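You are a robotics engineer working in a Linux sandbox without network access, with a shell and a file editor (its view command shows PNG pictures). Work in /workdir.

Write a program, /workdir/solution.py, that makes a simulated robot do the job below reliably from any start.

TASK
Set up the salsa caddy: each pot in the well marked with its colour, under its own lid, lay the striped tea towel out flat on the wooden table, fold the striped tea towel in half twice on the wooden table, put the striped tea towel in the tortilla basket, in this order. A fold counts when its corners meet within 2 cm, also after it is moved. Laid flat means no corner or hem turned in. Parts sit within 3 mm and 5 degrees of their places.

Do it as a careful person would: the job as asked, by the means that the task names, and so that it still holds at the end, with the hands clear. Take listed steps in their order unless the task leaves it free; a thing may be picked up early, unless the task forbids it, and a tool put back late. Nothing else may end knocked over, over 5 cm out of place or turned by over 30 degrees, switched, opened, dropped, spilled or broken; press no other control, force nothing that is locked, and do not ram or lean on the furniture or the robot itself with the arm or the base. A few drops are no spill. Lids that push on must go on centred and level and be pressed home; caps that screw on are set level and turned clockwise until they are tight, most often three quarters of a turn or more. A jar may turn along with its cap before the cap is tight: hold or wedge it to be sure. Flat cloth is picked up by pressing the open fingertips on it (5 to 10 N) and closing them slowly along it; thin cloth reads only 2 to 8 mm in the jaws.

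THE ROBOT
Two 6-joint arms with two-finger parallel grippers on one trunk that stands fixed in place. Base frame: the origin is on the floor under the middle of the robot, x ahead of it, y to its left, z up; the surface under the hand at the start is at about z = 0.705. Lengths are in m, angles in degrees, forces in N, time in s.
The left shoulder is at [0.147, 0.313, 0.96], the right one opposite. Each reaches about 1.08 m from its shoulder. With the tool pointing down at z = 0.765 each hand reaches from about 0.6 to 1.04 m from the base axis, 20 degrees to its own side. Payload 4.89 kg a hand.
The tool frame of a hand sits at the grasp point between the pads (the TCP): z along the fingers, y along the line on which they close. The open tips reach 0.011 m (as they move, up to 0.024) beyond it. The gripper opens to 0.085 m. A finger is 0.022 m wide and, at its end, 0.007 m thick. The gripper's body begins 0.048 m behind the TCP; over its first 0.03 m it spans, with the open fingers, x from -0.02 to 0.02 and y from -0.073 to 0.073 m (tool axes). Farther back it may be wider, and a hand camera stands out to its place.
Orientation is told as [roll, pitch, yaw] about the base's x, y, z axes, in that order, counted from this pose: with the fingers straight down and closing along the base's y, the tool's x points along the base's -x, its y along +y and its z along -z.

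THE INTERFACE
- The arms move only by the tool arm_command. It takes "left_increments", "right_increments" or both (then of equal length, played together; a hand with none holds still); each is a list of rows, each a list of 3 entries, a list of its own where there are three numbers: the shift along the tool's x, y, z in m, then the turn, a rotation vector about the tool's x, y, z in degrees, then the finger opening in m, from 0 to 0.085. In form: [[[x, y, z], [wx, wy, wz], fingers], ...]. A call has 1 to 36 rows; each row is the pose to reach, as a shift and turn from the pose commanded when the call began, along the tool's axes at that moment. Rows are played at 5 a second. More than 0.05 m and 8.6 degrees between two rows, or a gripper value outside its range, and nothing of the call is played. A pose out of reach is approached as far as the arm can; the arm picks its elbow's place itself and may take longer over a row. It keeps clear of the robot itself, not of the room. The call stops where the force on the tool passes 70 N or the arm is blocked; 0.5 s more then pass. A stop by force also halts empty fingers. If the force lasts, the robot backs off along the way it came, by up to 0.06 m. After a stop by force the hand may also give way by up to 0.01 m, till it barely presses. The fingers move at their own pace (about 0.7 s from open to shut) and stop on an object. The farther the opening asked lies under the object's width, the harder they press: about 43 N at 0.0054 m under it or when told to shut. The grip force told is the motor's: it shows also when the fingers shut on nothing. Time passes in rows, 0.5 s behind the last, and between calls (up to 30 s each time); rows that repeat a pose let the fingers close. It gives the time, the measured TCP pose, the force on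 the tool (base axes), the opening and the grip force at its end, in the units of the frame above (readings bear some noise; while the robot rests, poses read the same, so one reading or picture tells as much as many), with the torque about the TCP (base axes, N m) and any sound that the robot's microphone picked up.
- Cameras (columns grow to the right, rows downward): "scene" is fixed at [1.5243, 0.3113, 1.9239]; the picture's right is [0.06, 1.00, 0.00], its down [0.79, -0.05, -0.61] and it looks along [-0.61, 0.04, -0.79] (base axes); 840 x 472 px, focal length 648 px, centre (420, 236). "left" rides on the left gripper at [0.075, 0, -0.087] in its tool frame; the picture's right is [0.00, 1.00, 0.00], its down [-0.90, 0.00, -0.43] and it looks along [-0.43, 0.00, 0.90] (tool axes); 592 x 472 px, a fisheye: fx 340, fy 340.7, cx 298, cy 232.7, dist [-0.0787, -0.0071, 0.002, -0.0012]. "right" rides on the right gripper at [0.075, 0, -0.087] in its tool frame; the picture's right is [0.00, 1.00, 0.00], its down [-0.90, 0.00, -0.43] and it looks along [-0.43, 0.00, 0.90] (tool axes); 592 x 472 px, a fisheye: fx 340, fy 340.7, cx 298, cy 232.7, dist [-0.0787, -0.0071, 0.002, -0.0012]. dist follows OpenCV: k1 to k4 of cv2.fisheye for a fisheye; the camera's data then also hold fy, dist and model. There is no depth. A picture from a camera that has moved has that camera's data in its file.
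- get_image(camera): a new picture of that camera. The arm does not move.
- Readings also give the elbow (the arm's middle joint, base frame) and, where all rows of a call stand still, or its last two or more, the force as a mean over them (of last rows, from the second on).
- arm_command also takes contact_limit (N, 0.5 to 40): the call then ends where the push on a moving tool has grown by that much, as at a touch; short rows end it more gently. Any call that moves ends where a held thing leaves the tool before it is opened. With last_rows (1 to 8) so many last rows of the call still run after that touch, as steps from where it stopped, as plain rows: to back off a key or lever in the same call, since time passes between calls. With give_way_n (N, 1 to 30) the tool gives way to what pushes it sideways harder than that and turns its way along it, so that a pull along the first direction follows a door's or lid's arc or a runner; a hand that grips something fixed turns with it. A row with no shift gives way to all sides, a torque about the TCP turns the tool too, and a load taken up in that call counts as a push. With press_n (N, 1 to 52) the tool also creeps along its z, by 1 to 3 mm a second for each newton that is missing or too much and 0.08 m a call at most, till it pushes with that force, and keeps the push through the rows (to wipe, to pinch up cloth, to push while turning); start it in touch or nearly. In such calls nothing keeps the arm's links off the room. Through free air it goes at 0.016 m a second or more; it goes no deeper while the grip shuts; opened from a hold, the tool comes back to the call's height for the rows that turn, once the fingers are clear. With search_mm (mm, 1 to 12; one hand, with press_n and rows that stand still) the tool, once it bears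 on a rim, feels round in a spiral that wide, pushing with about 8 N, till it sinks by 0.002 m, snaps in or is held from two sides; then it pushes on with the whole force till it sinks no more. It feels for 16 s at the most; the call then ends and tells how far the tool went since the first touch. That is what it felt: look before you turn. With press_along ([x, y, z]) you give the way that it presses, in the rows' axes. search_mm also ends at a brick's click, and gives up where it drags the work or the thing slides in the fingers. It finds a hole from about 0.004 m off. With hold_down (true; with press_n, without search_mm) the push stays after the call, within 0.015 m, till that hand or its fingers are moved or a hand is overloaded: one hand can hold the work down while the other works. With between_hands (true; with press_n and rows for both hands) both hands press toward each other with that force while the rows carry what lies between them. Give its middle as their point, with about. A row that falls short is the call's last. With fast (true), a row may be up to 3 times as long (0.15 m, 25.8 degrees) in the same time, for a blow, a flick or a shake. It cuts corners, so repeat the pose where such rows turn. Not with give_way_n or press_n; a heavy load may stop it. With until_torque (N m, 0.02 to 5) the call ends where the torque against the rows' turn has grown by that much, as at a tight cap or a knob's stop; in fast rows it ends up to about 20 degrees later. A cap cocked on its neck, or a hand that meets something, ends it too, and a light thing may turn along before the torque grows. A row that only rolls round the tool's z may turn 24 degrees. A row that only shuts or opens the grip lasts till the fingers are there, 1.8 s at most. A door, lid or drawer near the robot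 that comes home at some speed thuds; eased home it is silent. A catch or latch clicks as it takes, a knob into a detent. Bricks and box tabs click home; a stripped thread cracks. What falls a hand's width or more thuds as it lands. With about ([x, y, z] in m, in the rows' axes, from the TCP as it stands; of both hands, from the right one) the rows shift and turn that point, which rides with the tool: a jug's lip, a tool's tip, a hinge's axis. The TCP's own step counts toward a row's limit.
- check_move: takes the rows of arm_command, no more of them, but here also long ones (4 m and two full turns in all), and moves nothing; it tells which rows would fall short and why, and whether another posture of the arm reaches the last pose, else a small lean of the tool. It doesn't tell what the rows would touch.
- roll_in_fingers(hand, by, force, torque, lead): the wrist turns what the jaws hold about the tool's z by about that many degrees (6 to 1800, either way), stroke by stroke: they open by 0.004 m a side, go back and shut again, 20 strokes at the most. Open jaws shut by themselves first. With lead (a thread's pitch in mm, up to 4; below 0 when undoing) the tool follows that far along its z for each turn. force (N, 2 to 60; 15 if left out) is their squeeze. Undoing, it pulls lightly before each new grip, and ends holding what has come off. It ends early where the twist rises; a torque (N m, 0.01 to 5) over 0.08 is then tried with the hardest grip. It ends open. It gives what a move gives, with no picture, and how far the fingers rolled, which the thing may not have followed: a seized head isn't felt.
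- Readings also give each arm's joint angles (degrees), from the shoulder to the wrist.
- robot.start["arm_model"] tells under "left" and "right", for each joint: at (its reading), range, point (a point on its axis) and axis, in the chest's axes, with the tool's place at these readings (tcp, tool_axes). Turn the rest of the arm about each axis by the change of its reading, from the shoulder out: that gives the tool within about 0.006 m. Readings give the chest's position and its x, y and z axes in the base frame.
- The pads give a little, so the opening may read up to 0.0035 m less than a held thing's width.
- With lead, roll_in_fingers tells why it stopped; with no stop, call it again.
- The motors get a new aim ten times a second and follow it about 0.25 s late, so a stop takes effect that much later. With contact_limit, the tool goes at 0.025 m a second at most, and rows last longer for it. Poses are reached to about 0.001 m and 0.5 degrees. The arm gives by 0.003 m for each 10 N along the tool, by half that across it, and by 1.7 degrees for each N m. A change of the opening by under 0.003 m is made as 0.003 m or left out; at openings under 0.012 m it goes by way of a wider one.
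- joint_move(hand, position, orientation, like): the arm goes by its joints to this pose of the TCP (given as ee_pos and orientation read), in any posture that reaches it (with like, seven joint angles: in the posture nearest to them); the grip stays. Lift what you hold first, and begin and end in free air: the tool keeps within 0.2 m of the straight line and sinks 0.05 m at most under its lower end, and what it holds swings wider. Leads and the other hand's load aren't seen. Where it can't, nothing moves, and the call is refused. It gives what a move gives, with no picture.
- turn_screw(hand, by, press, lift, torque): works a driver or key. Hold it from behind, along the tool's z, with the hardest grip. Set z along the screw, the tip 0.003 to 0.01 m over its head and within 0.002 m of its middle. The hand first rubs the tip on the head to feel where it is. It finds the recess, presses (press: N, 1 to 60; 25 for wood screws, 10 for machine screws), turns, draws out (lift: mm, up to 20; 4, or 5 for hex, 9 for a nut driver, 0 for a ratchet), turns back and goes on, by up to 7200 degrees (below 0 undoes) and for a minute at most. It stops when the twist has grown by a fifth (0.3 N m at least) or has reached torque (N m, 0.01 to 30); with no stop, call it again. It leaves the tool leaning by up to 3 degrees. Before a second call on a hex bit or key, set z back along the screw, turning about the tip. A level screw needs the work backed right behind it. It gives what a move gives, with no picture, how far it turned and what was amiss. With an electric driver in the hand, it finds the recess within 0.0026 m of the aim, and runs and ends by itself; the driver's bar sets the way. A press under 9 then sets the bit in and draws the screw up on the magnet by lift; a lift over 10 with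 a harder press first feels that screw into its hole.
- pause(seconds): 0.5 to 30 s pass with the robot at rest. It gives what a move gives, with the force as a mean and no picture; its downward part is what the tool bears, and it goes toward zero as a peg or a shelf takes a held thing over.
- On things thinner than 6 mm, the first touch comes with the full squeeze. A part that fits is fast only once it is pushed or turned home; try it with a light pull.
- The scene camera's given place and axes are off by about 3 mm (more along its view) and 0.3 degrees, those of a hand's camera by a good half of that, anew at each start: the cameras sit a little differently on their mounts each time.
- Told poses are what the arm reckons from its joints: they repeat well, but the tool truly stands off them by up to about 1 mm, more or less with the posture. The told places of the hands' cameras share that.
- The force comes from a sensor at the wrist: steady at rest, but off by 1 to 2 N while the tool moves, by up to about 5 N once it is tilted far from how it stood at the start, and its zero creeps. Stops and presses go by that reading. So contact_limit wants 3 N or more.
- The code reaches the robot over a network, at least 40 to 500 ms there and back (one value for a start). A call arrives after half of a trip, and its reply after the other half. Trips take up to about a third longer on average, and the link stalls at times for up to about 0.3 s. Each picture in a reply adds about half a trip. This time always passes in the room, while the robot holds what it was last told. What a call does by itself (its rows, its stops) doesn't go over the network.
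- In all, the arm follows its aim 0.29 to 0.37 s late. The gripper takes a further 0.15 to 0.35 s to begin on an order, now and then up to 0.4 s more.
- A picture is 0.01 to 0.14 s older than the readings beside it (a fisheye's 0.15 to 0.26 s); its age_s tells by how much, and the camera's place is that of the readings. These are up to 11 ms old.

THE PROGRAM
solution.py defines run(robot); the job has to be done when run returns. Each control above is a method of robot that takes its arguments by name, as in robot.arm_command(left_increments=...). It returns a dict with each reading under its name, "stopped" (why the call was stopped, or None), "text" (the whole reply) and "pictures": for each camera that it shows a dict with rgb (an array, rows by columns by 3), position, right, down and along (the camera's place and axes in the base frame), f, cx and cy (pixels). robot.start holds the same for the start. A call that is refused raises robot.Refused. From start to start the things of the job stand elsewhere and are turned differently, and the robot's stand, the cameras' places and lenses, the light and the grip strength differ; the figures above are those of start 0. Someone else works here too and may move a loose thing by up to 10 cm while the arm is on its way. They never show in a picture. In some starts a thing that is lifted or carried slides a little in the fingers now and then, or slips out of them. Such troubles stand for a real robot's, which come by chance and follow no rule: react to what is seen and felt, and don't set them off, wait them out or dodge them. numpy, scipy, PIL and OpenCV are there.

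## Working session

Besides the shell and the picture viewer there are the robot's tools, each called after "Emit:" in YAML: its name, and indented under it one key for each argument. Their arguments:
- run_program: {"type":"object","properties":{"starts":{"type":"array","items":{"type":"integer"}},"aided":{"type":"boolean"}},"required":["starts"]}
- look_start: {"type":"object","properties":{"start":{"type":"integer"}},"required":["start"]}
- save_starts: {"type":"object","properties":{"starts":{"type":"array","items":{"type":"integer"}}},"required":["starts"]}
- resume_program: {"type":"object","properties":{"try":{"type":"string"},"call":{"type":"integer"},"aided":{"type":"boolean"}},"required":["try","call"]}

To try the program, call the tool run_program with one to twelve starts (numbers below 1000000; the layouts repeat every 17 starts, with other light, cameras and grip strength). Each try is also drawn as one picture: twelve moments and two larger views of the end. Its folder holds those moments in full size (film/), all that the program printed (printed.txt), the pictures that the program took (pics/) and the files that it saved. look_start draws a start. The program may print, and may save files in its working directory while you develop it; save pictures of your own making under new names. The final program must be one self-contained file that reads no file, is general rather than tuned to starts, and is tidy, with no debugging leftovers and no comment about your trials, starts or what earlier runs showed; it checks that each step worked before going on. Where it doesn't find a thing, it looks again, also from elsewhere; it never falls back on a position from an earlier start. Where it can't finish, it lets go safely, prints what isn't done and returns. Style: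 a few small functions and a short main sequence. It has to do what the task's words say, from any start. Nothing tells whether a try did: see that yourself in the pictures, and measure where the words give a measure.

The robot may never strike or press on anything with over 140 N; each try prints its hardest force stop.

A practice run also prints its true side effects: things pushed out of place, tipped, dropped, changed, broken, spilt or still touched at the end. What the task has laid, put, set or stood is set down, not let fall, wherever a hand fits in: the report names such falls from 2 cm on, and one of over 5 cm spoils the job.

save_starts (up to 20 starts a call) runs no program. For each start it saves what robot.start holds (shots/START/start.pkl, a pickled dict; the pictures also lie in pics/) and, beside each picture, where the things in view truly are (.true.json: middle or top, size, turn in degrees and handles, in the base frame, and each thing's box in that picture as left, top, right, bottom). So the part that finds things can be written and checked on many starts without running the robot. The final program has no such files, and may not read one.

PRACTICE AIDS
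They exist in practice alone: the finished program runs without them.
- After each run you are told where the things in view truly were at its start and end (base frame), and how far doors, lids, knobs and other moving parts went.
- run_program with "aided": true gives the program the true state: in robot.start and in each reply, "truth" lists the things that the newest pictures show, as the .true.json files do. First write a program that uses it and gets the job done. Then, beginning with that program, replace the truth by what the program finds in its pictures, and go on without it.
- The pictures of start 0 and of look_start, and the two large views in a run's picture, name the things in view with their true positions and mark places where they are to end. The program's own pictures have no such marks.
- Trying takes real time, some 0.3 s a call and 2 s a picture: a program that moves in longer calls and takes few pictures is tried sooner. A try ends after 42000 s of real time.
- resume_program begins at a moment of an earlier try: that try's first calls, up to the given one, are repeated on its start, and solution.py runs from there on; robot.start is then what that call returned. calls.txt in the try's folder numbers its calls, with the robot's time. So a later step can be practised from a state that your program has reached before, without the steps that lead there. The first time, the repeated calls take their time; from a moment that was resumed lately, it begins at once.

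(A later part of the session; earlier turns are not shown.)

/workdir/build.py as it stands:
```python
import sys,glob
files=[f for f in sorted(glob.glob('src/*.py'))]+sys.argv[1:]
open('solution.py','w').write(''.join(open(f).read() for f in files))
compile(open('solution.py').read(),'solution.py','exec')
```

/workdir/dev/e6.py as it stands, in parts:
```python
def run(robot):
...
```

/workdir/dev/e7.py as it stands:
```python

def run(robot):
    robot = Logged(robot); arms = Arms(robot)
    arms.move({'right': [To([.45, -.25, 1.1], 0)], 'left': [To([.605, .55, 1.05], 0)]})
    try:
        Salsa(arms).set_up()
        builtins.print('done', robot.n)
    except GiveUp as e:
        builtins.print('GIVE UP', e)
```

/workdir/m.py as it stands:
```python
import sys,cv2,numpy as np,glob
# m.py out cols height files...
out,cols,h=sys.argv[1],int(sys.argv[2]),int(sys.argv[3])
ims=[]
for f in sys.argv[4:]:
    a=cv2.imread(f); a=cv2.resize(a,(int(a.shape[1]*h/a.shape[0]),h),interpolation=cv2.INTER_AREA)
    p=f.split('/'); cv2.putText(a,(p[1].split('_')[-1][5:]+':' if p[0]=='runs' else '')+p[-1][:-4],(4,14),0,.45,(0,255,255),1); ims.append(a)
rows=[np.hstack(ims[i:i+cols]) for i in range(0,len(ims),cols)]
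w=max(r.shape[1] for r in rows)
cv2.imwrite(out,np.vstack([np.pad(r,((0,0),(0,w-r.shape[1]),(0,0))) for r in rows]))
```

```bash
cd /workdir && python3 build.py dev/log.py dev/e7.py && python3 mock.py 0 2>&1 | tail -5
```

```text
GIVE UP the red pot is not to be seen
ok, t 15
```

Emit:
run_program:
  starts: [20,21,22,23,26,29,32,33]
  aided: true

```text
start 20: the program ran to its end; ended at 84 s after 54 calls; force stops 0; side effects: sc pot red is still touched; picture: runs/008_start20/film.png
truly, at the start (base frame, m): salsa pot middle [0.844, 0.578, 0.738], turned -93.0 degrees; salsa lid middle [0.744, 0.497, 0.728], turned -93.0 degrees; salsa pot middle [0.824, 0.488, 0.738], turned 5.0 degrees; salsa lid middle [0.769, 0.674, 0.728], turned -80.0 degrees; salsa pot middle [0.849, 0.664, 0.738], turned -93.0 degrees; salsa lid middle [0.729, 0.573, 0.728], turned 91.0 degrees; striped tea towel middle [0.715, 0.18, 0.733], its own corners [[0.696, 0.145, 0.706], [0.665, 0.281, 0.706], [0.729, 0.262, 0.711], [0.722, 0.032, 0.706]], 22% lying open; wooden table top [0.836, -0.087, 0.705], turned 0.0 degrees; tortilla basket top [0.944, 0.252, 0.709], turned -80.0 degrees; teal gym shorts middle [0.62, -0.233, 0.74], its own corners (two of the hem, then the upper outer ends) [[0.669, -0.244, 0.706], [0.664, -0.127, 0.706], [0.553, -0.114, 0.71], [0.53, -0.262, 0.707]], the middle of its top edge [0.599, -0.156, 0.706], 18% lying open; coffee mill crank middle [0.84, -0.287, 0.903], turned to 0.0 degrees (shut 0.0, open 360.0); coffee mill middle [0.84, -0.22, 0.788], turned -90.0 degrees; coffee mill drawer middle [0.818, -0.22, 0.737], slid to 0.0 (shut 0.0, open 0.075); coffee pad middle [0.95, -0.125, 0.723], turned 0.0 degrees; coffee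 pad middle [0.95, -0.125, 0.711], turned 0.0 degrees; mug middle [0.794, -0.381, 0.751], turned 150.0 degrees
truly, at the end (base frame, m): salsa pot middle [0.844, 0.578, 0.738], turned -93.0 degrees; salsa lid middle [0.744, 0.497, 0.728], turned -93.0 degrees; salsa pot middle [0.824, 0.488, 0.738], turned 5.0 degrees; salsa lid middle [0.769, 0.674, 0.728], turned -80.0 degrees; salsa pot middle [0.625, 0.579, 0.808], turned 5.0 degrees; salsa lid middle [0.729, 0.573, 0.728], turned 91.0 degrees; striped tea towel middle [0.715, 0.18, 0.733], its own corners [[0.696, 0.145, 0.706], [0.665, 0.281, 0.706], [0.729, 0.262, 0.711], [0.722, 0.032, 0.706]], 22% lying open; wooden table top [0.836, -0.087, 0.705], turned 0.0 degrees; tortilla basket top [0.944, 0.252, 0.709], turned -80.0 degrees; salsa caddy middle [0.617, 0.57, 0.717], turned -90.0 degrees; salsa pot board middle [0.797, 0.581, 0.709], turned -93.0 degrees; teal gym shorts middle [0.62, -0.233, 0.74], its own corners (two of the hem, then the upper outer ends) [[0.669, -0.244, 0.706], [0.664, -0.127, 0.706], [0.553, -0.114, 0.71], [0.53, -0.262, 0.707]], the middle of its top edge [0.599, -0.156, 0.706], 18% lying open; coffee mill crank middle [0.84, -0.287, 0.903], turned to 0.0 degrees (shut 0.0, open 360.0)
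truly, parts that move: coffee mill crank turns from 0 (shut) to 360 (open) degrees: 0 at the start, 0 to 0 on the way, 0 at the end; coffee mill drawer slides from 0 (shut) to 75 (open) mm: 0 at the start, 0 to 0 on the way, 0 at the end
GIVE UP the red pot does not go into its place

start 21: the program ran to its end; ended at 338 s after 207 calls; force stops 0; side effects: none; picture: runs/008_start21/film.png
truly, at the start (base frame, m): salsa pot middle [0.785, 0.58, 0.738], turned -90.0 degrees; salsa lid middle [0.689, 0.494, 0.728], turned -90.0 degrees; salsa pot middle [0.785, 0.494, 0.738], turned -90.0 degrees; salsa lid middle [0.661, 0.715, 0.725], turned 174.0 degrees; salsa pot middle [0.788, 0.656, 0.738], turned -117.0 degrees; salsa lid middle [0.689, 0.58, 0.728], turned -90.0 degrees; striped tea towel middle [0.706, 0.189, 0.733], its own corners [[0.687, 0.161, 0.706], [0.684, 0.311, 0.706], [0.757, 0.246, 0.725], [0.712, 0.014, 0.706]], 20% lying open; wooden table top [0.786, -0.087, 0.705], turned 0.0 degrees; tortilla basket top [0.892, 0.253, 0.709], turned -99.0 degrees; salsa caddy middle [0.567, 0.57, 0.717], turned -90.0 degrees; salsa pot board middle [0.737, 0.58, 0.709], turned -90.0 degrees; teal gym shorts middle [0.57, -0.233, 0.74], its own corners (two of the hem, then the upper outer ends) [[0.619, -0.244, 0.706], [0.614, -0.127, 0.706], [0.503, -0.114, 0.71], [0.48, -0.262, 0.707]], the middle of its top edge [0.549, -0.156, 0.706], 18% lying open; coffee mill crank middle [0.79, -0.287, 0.903], turned to 0.0 degrees (shut 0.0, open 360.0); coffee mill middle [0.79, -0.22, 0.788], turned -90.0 degrees; coffee mill drawer middle [0.768, -0.22, 0.737], slid to 0.0 (shut 0.0, open 0.075)
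truly, at the end (base frame, m): salsa pot middle [0.575, 0.641, 0.741], turned 0.0 degrees; salsa lid middle [0.689, 0.494, 0.728], turned -90.0 degrees; salsa pot middle [0.575, 0.569, 0.741], turned -135.0 degrees; salsa lid middle [0.661, 0.715, 0.725], turned 174.0 degrees; salsa pot middle [0.575, 0.5, 0.741], turned -148.0 degrees; salsa lid middle [0.575, 0.5, 0.773], turned 0.0 degrees; striped tea towel middle [0.706, 0.189, 0.733], its own corners [[0.687, 0.161, 0.706], [0.684, 0.311, 0.706], [0.757, 0.246, 0.725], [0.712, 0.014, 0.706]], 20% lying open; wooden table top [0.786, -0.087, 0.705], turned 0.0 degrees; tortilla basket top [0.892, 0.253, 0.709], turned -99.0 degrees; salsa caddy middle [0.567, 0.57, 0.717], turned -90.0 degrees; salsa pot board middle [0.737, 0.58, 0.709], turned -90.0 degrees; teal gym shorts middle [0.57, -0.233, 0.74], its own corners (two of the hem, then the upper outer ends) [[0.619, -0.244, 0.706], [0.614, -0.127, 0.706], [0.503, -0.114, 0.71], [0.48, -0.262, 0.707]], the middle of its top edge [0.549, -0.156, 0.706], 18% lying open; coffee mill crank middle [0.79, -0.287, 0.903], turned to 0.0 degrees (shut 0.0, open 360.0); tortilla basket middle [0.892, 0.253, 0.725], turned -99.0 degrees
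truly, parts that move: coffee mill crank turns from 0 (shut) to 360 (open) degrees: 0 at the start, 0 to 0 on the way, 0 at the end; coffee mill drawer slides from 0 (shut) to 75 (open) mm: 0 at the start, 0 to 0 on the way, 0 at the end
GIVE UP the salsa caddy is not set up

start 22: the program ran to its end; ended at 260 s after 130 calls; force stops 0; side effects: none; picture: runs/008_start22/film.png
truly, at the start (base frame, m): salsa pot middle [0.668, 0.537, 0.738], turned 88.0 degrees; salsa lid middle [0.574, 0.394, 0.726], turned -50.0 degrees; salsa pot middle [0.686, 0.415, 0.738], turned -78.0 degrees; salsa lid middle [0.568, 0.658, 0.726], turned 167.0 degrees; salsa pot middle [0.668, 0.665, 0.736], turned 127.0 degrees; salsa lid middle [0.57, 0.539, 0.728], turned -133.0 degrees; striped tea towel middle [0.519, 0.18, 0.73], its own corners [[0.504, 0.141, 0.706], [0.494, 0.3, 0.706], [0.535, 0.242, 0.706], [0.531, 0.019, 0.706]], 22% lying open; wooden table top [0.686, -0.136, 0.705], turned 0.0 degrees; tortilla basket top [0.79, 0.19, 0.709], turned -87.0 degrees; salsa caddy middle [0.467, 0.52, 0.717], turned -90.0 degrees; salsa pot board middle [0.635, 0.531, 0.709], turned -87.0 degrees; coffee mill crank middle [0.69, -0.337, 0.903], turned to 0.0 degrees (shut 0.0, open 360.0); coffee mill middle [0.69, -0.27, 0.788], turned -90.0 degrees; coffee mill drawer middle [0.668, -0.27, 0.737], slid to 0.0 (shut 0.0, open 0.075); teal gym shorts middle [0.47, -0.283, 0.74], its own corners (two of the hem, then the upper outer ends) [[0.519, -0.294, 0.706], [0.514, -0.177, 0.706], [0.403, -0.164, 0.71], [0.38, -0.312, 0.707]], the middle of its top edge [0.449, -0.206, 0.706], 18% lying open; coffee pad middle [0.8, -0.175, 0.723],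 turned 0.0 degrees
truly, at the end (base frame, m): salsa pot middle [0.475, 0.591, 0.741], turned 178.0 degrees; salsa lid middle [0.474, 0.591, 0.773], turned 35.0 degrees; salsa pot middle [0.474, 0.52, 0.741], turned 31.0 degrees; salsa lid middle [0.474, 0.521, 0.773], turned -104.0 degrees; salsa pot middle [0.475, 0.45, 0.741], turned -148.0 degrees; salsa lid middle [0.475, 0.451, 0.773], turned -43.0 degrees; striped tea towel middle [0.519, 0.18, 0.73], its own corners [[0.504, 0.141, 0.706], [0.494, 0.3, 0.706], [0.535, 0.242, 0.706], [0.531, 0.019, 0.706]], 22% lying open; wooden table top [0.686, -0.136, 0.705], turned 0.0 degrees; tortilla basket top [0.79, 0.19, 0.709], turned -87.0 degrees; coffee mill crank middle [0.69, -0.337, 0.903], turned to 0.0 degrees (shut 0.0, open 360.0); salsa pot board middle [0.635, 0.531, 0.709], turned -87.0 degrees; salsa caddy middle [0.467, 0.52, 0.717], turned -90.0 degrees; teal gym shorts middle [0.47, -0.283, 0.74], its own corners (two of the hem, then the upper outer ends) [[0.519, -0.294, 0.706], [0.514, -0.177, 0.706], [0.403, -0.164, 0.71], [0.38, -0.312, 0.707]], the middle of its top edge [0.449, -0.206, 0.706], 18% lying open; coffee mill middle [0.69, -0.27, 0.788], turned -90.0 degrees; coffee mill drawer middle [0.668, -0.27, 0.737], slid to 0.0 (shut 0.0, open 0.075)
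truly, parts that move: coffee mill crank turns from 0 (shut) to 360 (open) degrees: 0 at the start, 0 to 0 on the way, 0 at the end; coffee mill drawer slides from 0 (shut) to 75 (open) mm: 0 at the start, 0 to 0 on the way, 0 at the end
done 130

start 23: the program ran to its end; ended at 120 s after 61 calls; force stops 0; side effects: sc pot green is still touched; picture: runs/008_start23/film.png
truly, at the start (base frame, m): salsa pot middle [0.737, 0.612, 0.738], turned -93.0 degrees; salsa lid middle [0.643, 0.516, 0.728], turned -67.0 degrees; salsa pot middle [0.748, 0.507, 0.738], turned 168.0 degrees; salsa lid middle [0.652, 0.727, 0.728], turned -26.0 degrees; salsa pot middle [0.752, 0.727, 0.738], turned 32.0 degrees; salsa lid middle [0.658, 0.635, 0.728], turned -1.0 degrees; striped tea towel middle [0.627, 0.284, 0.729], its own corners [[0.61, 0.241, 0.706], [0.643, 0.396, 0.712], [0.658, 0.333, 0.706], [0.609, 0.143, 0.706]], 20% lying open; wooden table top [0.736, -0.036, 0.705], turned 0.0 degrees; tortilla basket top [0.842, 0.288, 0.709], turned -78.0 degrees; salsa caddy middle [0.517, 0.62, 0.717], turned -90.0 degrees; teal gym shorts middle [0.52, -0.183, 0.74], its own corners (two of the hem, then the upper outer ends) [[0.569, -0.194, 0.706], [0.564, -0.077, 0.706], [0.453, -0.064, 0.71], [0.43, -0.212, 0.707]], the middle of its top edge [0.499, -0.106, 0.706], 18% lying open; salsa pot board middle [0.689, 0.615, 0.709], turned -93.0 degrees; coffee mill crank middle [0.74, -0.237, 0.903], turned to 0.0 degrees (shut 0.0, open 360.0); coffee mill middle [0.74, -0.17, 0.788], turned -90.0 degrees; coffee mill drawer middle [0.718, -0.17, 0.737], slid to 0.0 (shut 0.0, open 0.075); coffee pad middle [0.85, -0.075, 0.723],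 turned 0.0 degrees
truly, at the end (base frame, m): salsa pot middle [0.524, 0.765, 0.812], turned -3.0 degrees; salsa lid middle [0.643, 0.516, 0.728], turned -67.0 degrees; salsa pot middle [0.525, 0.62, 0.741], turned 93.0 degrees; salsa lid middle [0.652, 0.727, 0.728], turned -26.0 degrees; salsa pot middle [0.525, 0.55, 0.741], turned 62.0 degrees; salsa lid middle [0.658, 0.635, 0.728], turned -1.0 degrees; striped tea towel middle [0.627, 0.284, 0.729], its own corners [[0.61, 0.241, 0.706], [0.643, 0.396, 0.712], [0.658, 0.333, 0.706], [0.609, 0.143, 0.706]], 20% lying open; wooden table top [0.736, -0.036, 0.705], turned 0.0 degrees; tortilla basket top [0.842, 0.288, 0.709], turned -78.0 degrees; salsa caddy middle [0.517, 0.62, 0.717], turned -90.0 degrees; salsa pot board middle [0.689, 0.615, 0.709], turned -93.0 degrees; coffee mill crank middle [0.74, -0.237, 0.903], turned to 0.0 degrees (shut 0.0, open 360.0); teal gym shorts middle [0.52, -0.183, 0.74], its own corners (two of the hem, then the upper outer ends) [[0.569, -0.194, 0.706], [0.564, -0.077, 0.706], [0.453, -0.064, 0.71], [0.43, -0.212, 0.707]], the middle of its top edge [0.499, -0.106, 0.706], 18% lying open; mug middle [0.694, -0.331, 0.751], turned 150.0 degrees
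truly, parts that move: coffee mill crank turns from 0 (shut) to 360 (open) degrees: 0 at the start, 0 to 0 on the way, 0 at the end; coffee mill drawer slides from 0 (shut) to 75 (open) mm: 0 at the start, 0 to 0 on the way, 0 at the end
GIVE UP the green pot does not go into its place

start 26: the program ran to its end; ended at 1045 s after 615 calls; force stops 0; side effects: none; picture: runs/008_start26/film.png
truly, at the start (base frame, m): salsa pot middle [0.786, 0.537, 0.738], turned -91.0 degrees; salsa lid middle [0.669, 0.428, 0.728], turned 15.0 degrees; salsa pot middle [0.794, 0.42, 0.738], turned -109.0 degrees; salsa lid middle [0.68, 0.649, 0.728], turned -58.0 degrees; salsa pot middle [0.776, 0.634, 0.738], turned -45.0 degrees; salsa lid middle [0.69, 0.538, 0.728], turned -91.0 degrees; striped tea towel middle [0.68, 0.192, 0.728], its own corners [[0.654, 0.154, 0.706], [0.657, 0.307, 0.706], [0.726, 0.266, 0.706], [0.72, 0.028, 0.706]], 23% lying open; wooden table top [0.786, -0.136, 0.705], turned 0.0 degrees; tortilla basket top [0.886, 0.213, 0.709], turned -87.0 degrees; teal gym shorts middle [0.57, -0.283, 0.74], its own corners (two of the hem, then the upper outer ends) [[0.619, -0.294, 0.706], [0.614, -0.177, 0.706], [0.503, -0.164, 0.71], [0.48, -0.312, 0.707]], the middle of its top edge [0.549, -0.206, 0.706], 18% lying open; coffee mill crank middle [0.79, -0.337, 0.903], turned to 0.0 degrees (shut 0.0, open 360.0); salsa caddy middle [0.567, 0.52, 0.717], turned -90.0 degrees; coffee mill drawer middle [0.768, -0.27, 0.737], slid to 0.0 (shut 0.0, open 0.075); coffee mill middle [0.79, -0.27, 0.788], turned -90.0 degrees
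truly, at the end (base frame, m): salsa pot middle [0.571, 0.584, 0.741], turned -8.0 degrees; salsa lid middle [0.669, 0.428, 0.728], turned 15.0 degrees; salsa pot middle [0.562, 0.514, 0.741], turned -41.0 degrees; salsa lid middle [0.68, 0.649, 0.728], turned -58.0 degrees; salsa pot middle [0.552, 0.445, 0.741], turned -2.0 degrees; salsa lid middle [0.69, 0.538, 0.728], turned -91.0 degrees; striped tea towel middle [0.68, 0.192, 0.728], its own corners [[0.654, 0.154, 0.706], [0.657, 0.307, 0.706], [0.726, 0.266, 0.706], [0.72, 0.028, 0.706]], 23% lying open; wooden table top [0.786, -0.136, 0.705], turned 0.0 degrees; tortilla basket top [0.886, 0.213, 0.709], turned -87.0 degrees; salsa caddy middle [0.554, 0.515, 0.717], turned -97.0 degrees; salsa pot board middle [0.738, 0.537, 0.709], turned -91.0 degrees; teal gym shorts middle [0.57, -0.283, 0.74], its own corners (two of the hem, then the upper outer ends) [[0.619, -0.294, 0.706], [0.614, -0.177, 0.706], [0.503, -0.164, 0.71], [0.48, -0.312, 0.707]], the middle of its top edge [0.549, -0.206, 0.706], 18% lying open; coffee mill crank middle [0.79, -0.337, 0.903], turned to 0.0 degrees (shut 0.0, open 360.0); tortilla basket middle [0.886, 0.213, 0.725], turned -87.0 degrees
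truly, parts that move: coffee mill crank turns from 0 (shut) to 360 (open) degrees: 0 at the start, 0 to 0 on the way, 0 at the end; coffee mill drawer slides from 0 (shut) to 75 (open) mm: 0 at the start, 0 to 0 on the way, 0 at the end
GIVE UP the salsa caddy is not set up

start 29: the program ran to its end; ended at 638 s after 419 calls; force stops 0; side effects: sc pot red is still touched; picture: runs/008_start29/film.png
truly, at the start (base frame, m): salsa pot middle [0.785, 0.615, 0.738], turned 134.0 degrees; salsa lid middle [0.668, 0.45, 0.726], turned 179.0 degrees; salsa pot middle [0.78, 0.519, 0.738], turned -5.0 degrees; salsa lid middle [0.689, 0.666, 0.728], turned -90.0 degrees; salsa pot middle [0.793, 0.7, 0.738], turned -11.0 degrees; salsa lid middle [0.689, 0.58, 0.728], turned -90.0 degrees; striped tea towel middle [0.6, 0.228, 0.731], its own corners [[0.593, 0.192, 0.706], [0.56, 0.331, 0.706], [0.618, 0.31, 0.706], [0.618, 0.078, 0.706]], 19% lying open; wooden table top [0.786, -0.087, 0.705], turned 0.0 degrees; tortilla basket top [0.889, 0.25, 0.709], turned -84.0 degrees; salsa caddy middle [0.567, 0.57, 0.717], turned -90.0 degrees; salsa pot board middle [0.737, 0.58, 0.709], turned -90.0 degrees; teal gym shorts middle [0.57, -0.233, 0.74], its own corners (two of the hem, then the upper outer ends) [[0.619, -0.244, 0.706], [0.614, -0.127, 0.706], [0.503, -0.114, 0.71], [0.48, -0.262, 0.707]], the middle of its top edge [0.549, -0.156, 0.706], 18% lying open; coffee mill crank middle [0.79, -0.287, 0.903], turned to 0.0 degrees (shut 0.0, open 360.0)
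truly, at the end (base frame, m): salsa pot middle [0.572, 0.637, 0.741], turned -107.0 degrees; salsa lid middle [0.668, 0.45, 0.726], turned 179.0 degrees; salsa pot middle [0.57, 0.567, 0.741], turned -7.0 degrees; salsa lid middle [0.689, 0.666, 0.728], turned -90.0 degrees; salsa pot middle [0.574, 0.497, 0.804], turned 174.0 degrees; salsa lid middle [0.689, 0.58, 0.728], turned -90.0 degrees; striped tea towel middle [0.6, 0.228, 0.731], its own corners [[0.593, 0.192, 0.706], [0.56, 0.331, 0.706], [0.618, 0.31, 0.706], [0.618, 0.078, 0.706]], 19% lying open; wooden table top [0.786, -0.087, 0.705], turned 0.0 degrees; tortilla basket top [0.889, 0.25, 0.709], turned -84.0 degrees; salsa caddy middle [0.562, 0.567, 0.717], turned -92.0 degrees; salsa pot board middle [0.737, 0.58, 0.709], turned -90.0 degrees; teal gym shorts middle [0.57, -0.233, 0.74], its own corners (two of the hem, then the upper outer ends) [[0.619, -0.244, 0.706], [0.614, -0.127, 0.706], [0.503, -0.114, 0.71], [0.48, -0.262, 0.707]], the middle of its top edge [0.549, -0.156, 0.706], 18% lying open; coffee mill crank middle [0.79, -0.287, 0.903], turned to 0.0 degrees (shut 0.0, open 360.0); tortilla basket middle [0.889, 0.25, 0.725], turned -84.0 degrees
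truly, parts that move: coffee mill crank turns from 0 (shut) to 360 (open) degrees: 0 at the start, 0 to 0 on the way, 0 at the end
GIVE UP the red pot does not go into its place

start 32: the program ran to its end; ended at 230 s after 135 calls; force stops 0; side effects: none; picture: runs/008_start32/film.png
truly, at the start (base frame, m): salsa pot middle [0.775, 0.627, 0.738], turned -92.0 degrees; salsa lid middle [0.676, 0.545, 0.728], turned -92.0 degrees; salsa pot middle [0.769, 0.525, 0.738], turned 1.0 degrees; salsa lid middle [0.665, 0.745, 0.728], turned -157.0 degrees; salsa pot middle [0.799, 0.768, 0.734], turned -102.0 degrees; salsa lid middle [0.706, 0.624, 0.728], turned -178.0 degrees; striped tea towel middle [0.653, 0.241, 0.73], its own corners [[0.636, 0.21, 0.706], [0.612, 0.354, 0.706], [0.7, 0.315, 0.706], [0.67, 0.085, 0.706]], 21% lying open; wooden table top [0.786, -0.036, 0.705], turned 0.0 degrees; tortilla basket top [0.89, 0.309, 0.709], turned -78.0 degrees; salsa caddy middle [0.567, 0.62, 0.717], turned -90.0 degrees; salsa pot board middle [0.727, 0.629, 0.709], turned -92.0 degrees; coffee mill crank middle [0.79, -0.237, 0.903], turned to 0.0 degrees (shut 0.0, open 360.0); teal gym shorts middle [0.57, -0.183, 0.74], its own corners (two of the hem, then the upper outer ends) [[0.619, -0.194, 0.706], [0.614, -0.077, 0.706], [0.503, -0.064, 0.71], [0.48, -0.212, 0.707]], the middle of its top edge [0.549, -0.106, 0.706], 18% lying open; coffee mill middle [0.79, -0.17, 0.788], turned -90.0 degrees; coffee mill drawer middle [0.768, -0.17, 0.737], slid to 0.0 (shut 0.0, open 0.075)
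truly, at the end (base frame, m): salsa pot middle [0.574, 0.69, 0.741], turned -2.0 degrees; salsa lid middle [0.574, 0.69, 0.773], turned -3.0 degrees; salsa pot middle [0.574, 0.621, 0.741], turned 121.0 degrees; salsa lid middle [0.574, 0.621, 0.773], turned -143.0 degrees; salsa pot middle [0.574, 0.55, 0.741], turned -10.0 degrees; salsa lid middle [0.574, 0.55, 0.773], turned -88.0 degrees; striped tea towel middle [0.653, 0.241, 0.73], its own corners [[0.636, 0.21, 0.706], [0.612, 0.354, 0.706], [0.7, 0.315, 0.706], [0.67, 0.085, 0.706]], 21% lying open; wooden table top [0.786, -0.036, 0.705], turned 0.0 degrees; tortilla basket top [0.89, 0.309, 0.709], turned -78.0 degrees; salsa pot board middle [0.727, 0.629, 0.709], turned -92.0 degrees; salsa caddy middle [0.567, 0.62, 0.717], turned -90.0 degrees; teal gym shorts middle [0.57, -0.183, 0.74], its own corners (two of the hem, then the upper outer ends) [[0.619, -0.194, 0.706], [0.614, -0.077, 0.706], [0.503, -0.064, 0.71], [0.48, -0.212, 0.707]], the middle of its top edge [0.549, -0.106, 0.706], 18% lying open; coffee mill crank middle [0.79, -0.237, 0.903], turned to 0.0 degrees (shut 0.0, open 360.0)
truly, parts that move: coffee mill crank turns from 0 (shut) to 360 (open) degrees: 0 at the start, 0 to 0 on the way, 0 at the end; coffee mill drawer slides from 0 (shut) to 75 (open) mm: 0 at the start, 0 to 0 on the way, 0 at the end
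done 135

start 33: the program ran to its end; ended at 161 s after 89 calls; force stops 0; side effects: sc lid red is still touched; picture: runs/008_start33/film.png
truly, at the start (base frame, m): salsa pot middle [0.737, 0.487, 0.738], turned -91.0 degrees; salsa lid middle [0.64, 0.403, 0.728], turned -91.0 degrees; salsa pot middle [0.743, 0.392, 0.738], turned -41.0 degrees; salsa lid middle [0.642, 0.575, 0.728], turned -91.0 degrees; salsa pot middle [0.752, 0.628, 0.734], turned -118.0 degrees; salsa lid middle [0.641, 0.489, 0.728], turned -91.0 degrees; striped tea towel middle [0.587, 0.211, 0.731], its own corners [[0.574, 0.172, 0.706], [0.567, 0.314, 0.706], [0.615, 0.276, 0.706], [0.62, 0.043, 0.706]], 21% lying open; wooden table top [0.736, -0.136, 0.705], turned 0.0 degrees; tortilla basket top [0.872, 0.19, 0.709], turned -90.0 degrees; salsa caddy middle [0.517, 0.52, 0.717], turned -90.0 degrees; teal gym shorts middle [0.52, -0.283, 0.74], its own corners (two of the hem, then the upper outer ends) [[0.569, -0.294, 0.706], [0.564, -0.177, 0.706], [0.453, -0.164, 0.71], [0.43, -0.312, 0.707]], the middle of its top edge [0.499, -0.206, 0.706], 18% lying open; coffee mill crank middle [0.74, -0.337, 0.903], turned to 0.0 degrees (shut 0.0, open 360.0); coffee mill middle [0.74, -0.27, 0.788], turned -90.0 degrees; coffee mill drawer middle [0.718, -0.27, 0.737], slid to 0.0 (shut 0.0, open 0.075); coffee pad middle [0.85, -0.175, 0.723], turned 0.0 degrees; coffee pad middle [0.85, -0.175, 0.711], turned 0.0 degrees
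truly, at the end (base frame, m): salsa pot middle [0.525, 0.59, 0.741], turned -1.0 degrees; salsa lid middle [0.64, 0.403, 0.728], turned -91.0 degrees; salsa pot middle [0.525, 0.52, 0.741], turned -101.0 degrees; salsa lid middle [0.642, 0.575, 0.728], turned -91.0 degrees; salsa pot middle [0.525, 0.45, 0.741], turned -28.0 degrees; salsa lid middle [0.52, 0.527, 0.811], turned -1.0 degrees; striped tea towel middle [0.587, 0.211, 0.731], its own corners [[0.574, 0.172, 0.706], [0.567, 0.314, 0.706], [0.615, 0.276, 0.706], [0.62, 0.043, 0.706]], 21% lying open; wooden table top [0.736, -0.136, 0.705], turned 0.0 degrees; tortilla basket top [0.872, 0.19, 0.709], turned -90.0 degrees; salsa caddy middle [0.517, 0.52, 0.717], turned -90.0 degrees; salsa pot board middle [0.689, 0.488, 0.709], turned -91.0 degrees; coffee mill crank middle [0.74, -0.337, 0.903], turned to 0.0 degrees (shut 0.0, open 360.0); teal gym shorts middle [0.52, -0.283, 0.74], its own corners (two of the hem, then the upper outer ends) [[0.569, -0.294, 0.706], [0.564, -0.177, 0.706], [0.453, -0.164, 0.71], [0.43, -0.312, 0.707]], the middle of its top edge [0.499, -0.206, 0.706], 18% lying open
truly, parts that move: coffee mill crank turns from 0 (shut) to 360 (open) degrees: 0 at the start, 0 to 0 on the way, 0 at the end; coffee mill drawer slides from 0 (shut) to 75 (open) mm: 0 at the start, 0 to 0 on the way, 0 at the end
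GIVE UP the red lid does not go into its place
```

```bash
cd /workdir; for s in 20 23 33 21 22 32; do echo == $s; grep -E "aim|insert|MISSING" runs/008_start$s/log.txt | head -24 | sed -E "s/MISSING \[(\([^)]*\)).*/M \1/" | cut -c1-130; done
```

```text
== 20
M ('pot', 'red')
M ('pot', 'red')
   aim [0.0021, -0.0006, -0.0206] [0.002, 0.009, 1.0] [0.003, -0.003] 0.6166666666666667
   insert 0.0078 [0.0, 0.1, 0.3] [-0.02, -0.01, -0.01]
   insert 0.0084 [0.5, -1.1, 0.3] [-0.01, 0.01, -0.03]
   insert 0.0085 [-0.2, -0.5, 0.6] [-0.06, 0.02, 0.0]
   insert 0.0096 [0.1, -0.9, 0.1] [0.07, 0.02, -0.03]
   insert 0.0081 [0.4, -0.5, 0.0] [-0.05, 0.04, -0.01]
   insert 0.0091 [0.0, -0.8, 0.3] [0.03, 0.04, -0.01]
   insert 0.0093 [0.0, 0.0, 0.3] [-0.06, 0.04, -0.01]
   insert 0.0098 [0.3, -0.4, 1.1] [0.01, 0.04, 0.0]
   aim [-0.0021, 0.0008, -0.0245] [0.001, 0.026, 1.0] [-0.0018, -0.0012] 0.5333333333333333
   aim [-0.0018, 0.0007, -0.0245] [-0.006, 0.026, 1.0] [-0.0014, -0.0032] 0.55
   aim [-0.0021, 0.0006, -0.0242] [-0.006, 0.025, 1.0] [-0.0018, -0.0028] 0.5333333333333333
== 23
M ('pot', 'red')
   aim [0.0005, 0.0013, -0.0214] [-0.024, -0.009, 1.0] [-0.0, 0.0005] 0.5333333333333333
   aim [0.0004, 0.0012, -0.0212] [-0.025, -0.007, 1.0] [-0.0005, 0.0009] 0.6
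   insert 0.0073 [0.5, 0.0, -0.5] [0.1, 0.1, 0.01]
   insert 0.0085 [-0.6, 1.0, 0.2] [-0.04, -0.05, 0.0]
   insert -0.0022 [0.6, -0.4, 0.1] [0.06, 0.05, 0.0]
M ('pot', 'yellow')
   aim [0.0, -0.0009, -0.0215] [0.004, 0.009, 1.0] [-0.002, 0.0017] 0.6
   insert 0.006 [-0.6, 0.0, 0.4] [-0.1, -0.11, 0.01]
M ('pot', 'green')
   aim [-0.0003, 0.0006, -0.0217] [-0.004, -0.014, 1.0] [0.0005, 0.0008] 0.5666666666666667
   aim [-0.0003, 0.001, -0.0213] [-0.003, -0.011, 1.0] [-0.0008, 0.0025] 0.55
   aim [-0.0005, 0.0009, -0.0219] [-0.002, -0.015, 1.0] [-0.0001, 0.0008] 0.5666666666666667
   aim [0.0002, 0.0006, -0.0221] [-0.007, -0.011, 1.0] [0.0004, 0.0022] 0.5166666666666667
== 33
M ('pot', 'red')
   aim [0.0009, 0.0001, -0.0233] [-0.018, -0.005, 1.0] [0.0055, -0.0024] 1.0
   insert 0.0121 [0.5, 0.1, 0.2] [-0.02, 0.11, 0.0]
   insert 0.0125 [-0.8, 0.1, 0.8] [-0.06, -0.07, -0.03]
   insert 0.0122 [0.1, -0.1, -0.3] [0.01, 0.03, 0.0]
   insert 0.0124 [0.8, 0.5, 0.7] [-0.09, 0.12, -0.01]
   insert 0.0139 [-0.9, -0.9, 1.4] [0.06, -0.01, -0.02]
   insert 0.0134 [-0.1, 0.7, 0.4] [-0.06, 0.05, -0.01]
   insert 0.0138 [0.2, 0.0, -0.4] [-0.03, 0.09, 0.0]
   insert 0.0147 [0.0, -0.5, 0.5] [0.01, 0.02, -0.02]
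   aim [0.0009, -0.0001, -0.0229] [-0.024, 0.003, 1.0] [0.0051, -0.0025] 0.9666666666666667
   insert 0.0036 [0.7, -0.2, 0.6] [0.03, 0.07, 0.0]
M ('pot', 'yellow')
   aim [0.0005, 0.0006, -0.0226] [0.001, 0.012, 1.0] [0.0038, 0.0057] 0.9833333333333333
   insert 0.0002 [-0.3, -0.5, 0.5] [0.04, -0.05, 0.01]
M ('pot', 'green')
   aim [0.0005, 0.0005, -0.0232] [-0.005, -0.012, 1.0] [0.0061, -0.0027] 0.95
   insert 0.0084 [-1.4, 0.7, 1.4] [-0.05, -0.01, 0.0]
   insert -0.0012 [-0.3, -0.1, 1.2] [0.02, 0.0, 0.02]
M ('lid', 'red')
   aim [0.0002, -0.0009, -0.0247] [-0.015, -0.024, 1.0] [0.0061, -0.0022] 0.48333333333333334
   aim [0.0008, -0.0009, -0.025] [-0.012, -0.015, 1.0] [0.0075, -0.0021] 0.475
   aim [0.0004, -0.0007, -0.025] [-0.023, -0.024, 0.999] [0.0069, -0.0017] 0.5
   aim [0.0006, -0.0007, -0.025] [-0.008, -0.024, 1.0] [0.0065, -0.0021] 0.45
== 21
M ('pot', 'red')
   aim [0.0025, -0.0002, -0.0209] [0.002, 0.022, 1.0] [0.0004, -0.0029] 0.9666666666666667
   insert 0.0016 [-0.3, 0.1, 0.7] [-0.02, -0.04, 0.01]
M ('pot', 'yellow')
   aim [0.0024, -0.0, -0.0216] [0.006, 0.01, 1.0] [0.0019, -0.0027] 0.9666666666666667
   insert -0.0002 [0.2, 0.3, 1.2] [-0.05, 0.0, 0.05]
M ('pot', 'green')
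   aim [-0.0021, -0.001, -0.0209] [0.001, -0.012, 1.0] [-0.0035, -0.0014] 0.9666666666666667
   insert 0.0059 [-0.2, -0.3, 0.8] [-0.02, 0.01, -0.01]
M ('lid', 'red')
   aim [-0.0024, -0.0015, -0.024] [0.009, -0.02, 1.0] [-0.0024, -0.002] 0.8916666666666667
   insert -0.005 [0.2, -0.6, -0.3] [0.07, 0.02, 0.01]
M ('pot', 'yellow')
M ('pot', 'red')
M ('pot', 'red')
M ('pot', 'red')
M ('pot', 'red')
M ('pot', 'red')
M ('pot', 'red')
M ('pot', 'red')
M ('pot', 'red')
M ('pot', 'red')
M ('pot', 'red')
M ('pot', 'red')
== 22
M ('pot', 'red')
   aim [-0.0013, -0.0007, -0.0286] [-0.0, -0.005, 1.0] [-0.0002, -0.0021] 1.0
   insert 0.0089 [-0.7, -0.3, 0.4] [-0.04, -0.04, 0.0]
   insert 0.0095 [0.5, -1.0, 0.0] [0.0, 0.03, -0.01]
   insert 0.009 [0.4, -0.3, 0.4] [-0.11, 0.05, 0.0]
   insert 0.0098 [-0.4, -0.4, 0.2] [-0.11, -0.08, -0.03]
   insert 0.0106 [0.2, -0.3, 0.0] [0.02, 0.0, -0.02]
   insert 0.009 [0.3, -0.9, 0.4] [-0.07, -0.01, 0.0]
   insert 0.0097 [-0.4, -0.5, 0.6] [-0.06, -0.05, 0.02]
   insert 0.0104 [0.4, 0.0, 0.7] [-0.06, 0.02, 0.02]
   aim [-0.0007, -0.0001, -0.0284] [-0.002, -0.021, 1.0] [-0.0006, -0.0001] 0.9833333333333333
   insert -0.0011 [-0.5, 0.0, 0.9] [0.01, -0.11, 0.02]
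M ('pot', 'yellow')
M ('pot', 'yellow')
M ('pot', 'yellow')
   aim [-0.0009, -0.0006, -0.0271] [-0.001, -0.017, 1.0] [0.0001, -0.0002] 0.8833333333333333
   insert 0.0099 [-0.4, -0.6, -0.3] [0.02, -0.04, -0.02]
   insert 0.0 [0.2, -0.1, 0.1] [0.02, 0.02, 0.01]
M ('pot', 'green')
   aim [-0.0007, 0.0004, -0.0223] [-0.003, -0.023, 1.0] [-0.0007, 0.0001] 0.95
   insert -0.0007 [0.4, 0.4, 0.8] [-0.06, 0.09, 0.0]
M ('lid', 'red')
   aim [-0.0008, -0.0005, -0.0237] [0.011, -0.025, 1.0] [0.0003, -0.0017] 0.9333333333333333
   insert 0.0021 [-0.6, -0.2, 0.5] [0.04, -0.06, 0.0]
== 32
M ('pot', 'red')
   aim [0.0004, 0.0013, -0.0231] [-0.023, 0.006, 1.0] [0.0032, -0.0038] 1.0
   insert 0.0075 [-0.4, 1.4, -0.9] [-0.21, -0.05, -0.02]
   insert -0.001 [-0.8, 0.7, 0.3] [-0.14, -0.16, -0.01]
M ('pot', 'yellow')
   aim [-0.0007, -0.0011, -0.0227] [0.0, 0.002, 1.0] [0.0035, 0.005] 0.9166666666666666
   insert 0.0095 [0.1, -0.3, 0.9] [-0.11, -0.07, -0.01]
   insert 0.0113 [0.1, 0.2, 0.9] [-0.03, -0.01, 0.01]
   insert 0.011 [-0.2, -0.4, 1.0] [0.0, -0.03, 0.02]
   insert 0.0113 [0.2, -0.4, 0.2] [0.04, 0.03, 0.02]
   insert 0.0099 [-0.1, -0.4, 0.7] [-0.07, -0.06, 0.0]
   insert 0.0113 [0.1, 0.9, 1.2] [-0.16, 0.03, 0.01]
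   insert 0.011 [-0.3, 0.8, 0.9] [-0.13, -0.08, 0.01]
   insert 0.0112 [-0.4, 1.1, 0.2] [-0.14, -0.06, -0.01]
   aim [0.0, 0.0007, -0.0222] [-0.001, 0.012, 1.0] [0.0038, -0.004] 0.9833333333333333
   insert 0.0004 [0.2, 0.4, 1.7] [-0.12, 0.04, 0.0]
M ('pot', 'green')
   aim [0.0001, 0.0021, -0.0228] [-0.002, -0.006, 1.0] [0.0029, -0.0013] 0.8
   insert 0.0081 [0.6, -0.4, 0.4] [0.07, 0.09, -0.03]
   insert 0.0078 [-0.2, 0.6, 0.5] [0.01, 0.11, -0.02]
   insert 0.009 [0.0, 0.1, 1.1] [0.07, 0.12, -0.01]
   insert 0.0101 [0.5, 0.2, 0.6] [-0.01, 0.08, -0.03]
   insert 0.0101 [0.1, -0.3, 1.9] [0.05, 0.0, -0.01]
   insert 0.0101 [0.4, -0.5, 1.8] [0.09, 0.05, -0.02]
```

```bash
cd /workdir && tail -3 runs/008_start26/log.txt | cut -c1-150; sed -n 14,34p runs/008_start32/log.txt | cut -c1-170; python3 - <<'E'
import glob,subprocess
P=lambda s:[f for f in sorted(glob.glob(f'/workdir/runs/008_start{s}/pics/*.png')) if '/000_' not in f]
subprocess.run(['python3','m.py','viz/a.png','3','400',P(20)[4],P(23)[2],P(33)[-1],P(21)[12],P(21)[13],P(26)[20]])
E
```

```text
   insert 0.0003 [-0.4, 0.0, 0.6] [0.02, -0.07, -0.01]
#614 t=1043/4545 l [0.5521,0.4424,0.7637] o=[0.1,0.2,81.8] F=[-0.6,1.2,-0.2] w=0.0701 g=0.1  
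#615 t=1045/4549 l [0.5519,0.4425,0.8338] o=[0.1,0.2,81.8] F=[-0.7,0.6,-0.4] w=0.0852 g=0.1  
#11 t=16/47 l [0.7931,0.773,0.8298] o=[-0.1,0.1,0.1] F=[0.0,0.0,-0.7] w=0.054 g=20.3  
#12 t=20/68 l [0.5715,0.6268,0.8298] o=[-0.2,-0.1,89.8] F=[0.1,0.4,-1.3] w=0.054 g=20.4  
#13 PIC left
   aim [0.0004, 0.0013, -0.0231] [-0.023, 0.006, 1.0] [0.0032, -0.0038] 1.0
#14 t=23/86 l [0.5743,0.5464,0.7831] o=[0.0,0.2,89.9] F=[0.8,-0.6,-0.9] w=0.054 g=20.5  
#15 t=25/96 l [0.5743,0.5469,0.7716] o=[0.0,0.2,89.9] F=[0.4,0.8,-1.8] w=0.054 g=20.6 {'contact_limit': 4} stopped in row 8 (left hand): the force on the tool changed by 
   insert 0.0075 [-0.4, 1.4, -0.9] [-0.21, -0.05, -0.02]
#16 t=27/102 l [0.5734,0.5475,0.7748] o=[0.0,0.2,89.9] F=[0.7,0.3,-1.1] w=0.054 g=19.6  
#17 t=29/113 l [0.5735,0.5479,0.7631] o=[0.0,0.2,89.9] F=[0.0,0.1,-0.6] w=0.054 g=20.1 {'contact_limit': 4} stopped in row 9 (left hand): the force on the tool changed by
   insert -0.001 [-0.8, 0.7, 0.3] [-0.14, -0.16, -0.01]
#18 t=30/120 l [0.5735,0.5479,0.7631] o=[0.0,0.2,89.9] F=[0.0,0.6,-0.5] w=0.0695 g=0.0  
#19 t=32/125 l [0.5731,0.5474,0.833] o=[-0.1,0.1,89.9] F=[0.5,-0.3,-0.6] w=0.0853 g=0.1  
#20 t=35/131 l [0.6758,0.6213,1.0507] o=[0.0,-0.1,0.1] F=[-0.3,0.1,-0.8] w=0.0853 g=0.1  
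#21 PIC left
MISSING [('pot', 'yellow'), ('pot', 'green'), ('lid', 'red'), ('lid', 'yellow'), ('lid', 'green')]
#22 t=38/139 l [0.7634,0.5258,0.8632] o=[0.1,-0.1,-29.9] F=[0.4,0.1,-0.6] w=0.0853 g=0.1  
#23 PIC left
#24 t=40/144 l [0.765,0.5282,0.8035] o=[0.0,0.0,-29.8] F=[0.8,0.3,-0.8] w=0.0853 g=0.1  
#25 t=42/149 l [0.7658,0.5281,0.759] o=[0.1,0.0,-29.8] F=[0.4,0.3,0.3] w=0.0853 g=0.1 {'contact_limit': 6} 
#26 t=45/155 l [0.7658,0.5281,0.7591] o=[0.1,0.0,-29.8] F=[0.4,0.4,0.5] w=0.0535 g=20.6  
#27 t=46/159 l [0.7654,0.5282,0.8297] o=[0.0,0.0,-29.8] F=[-0.1,0.5,-1.1] w=0.0535 g=21.5  
```

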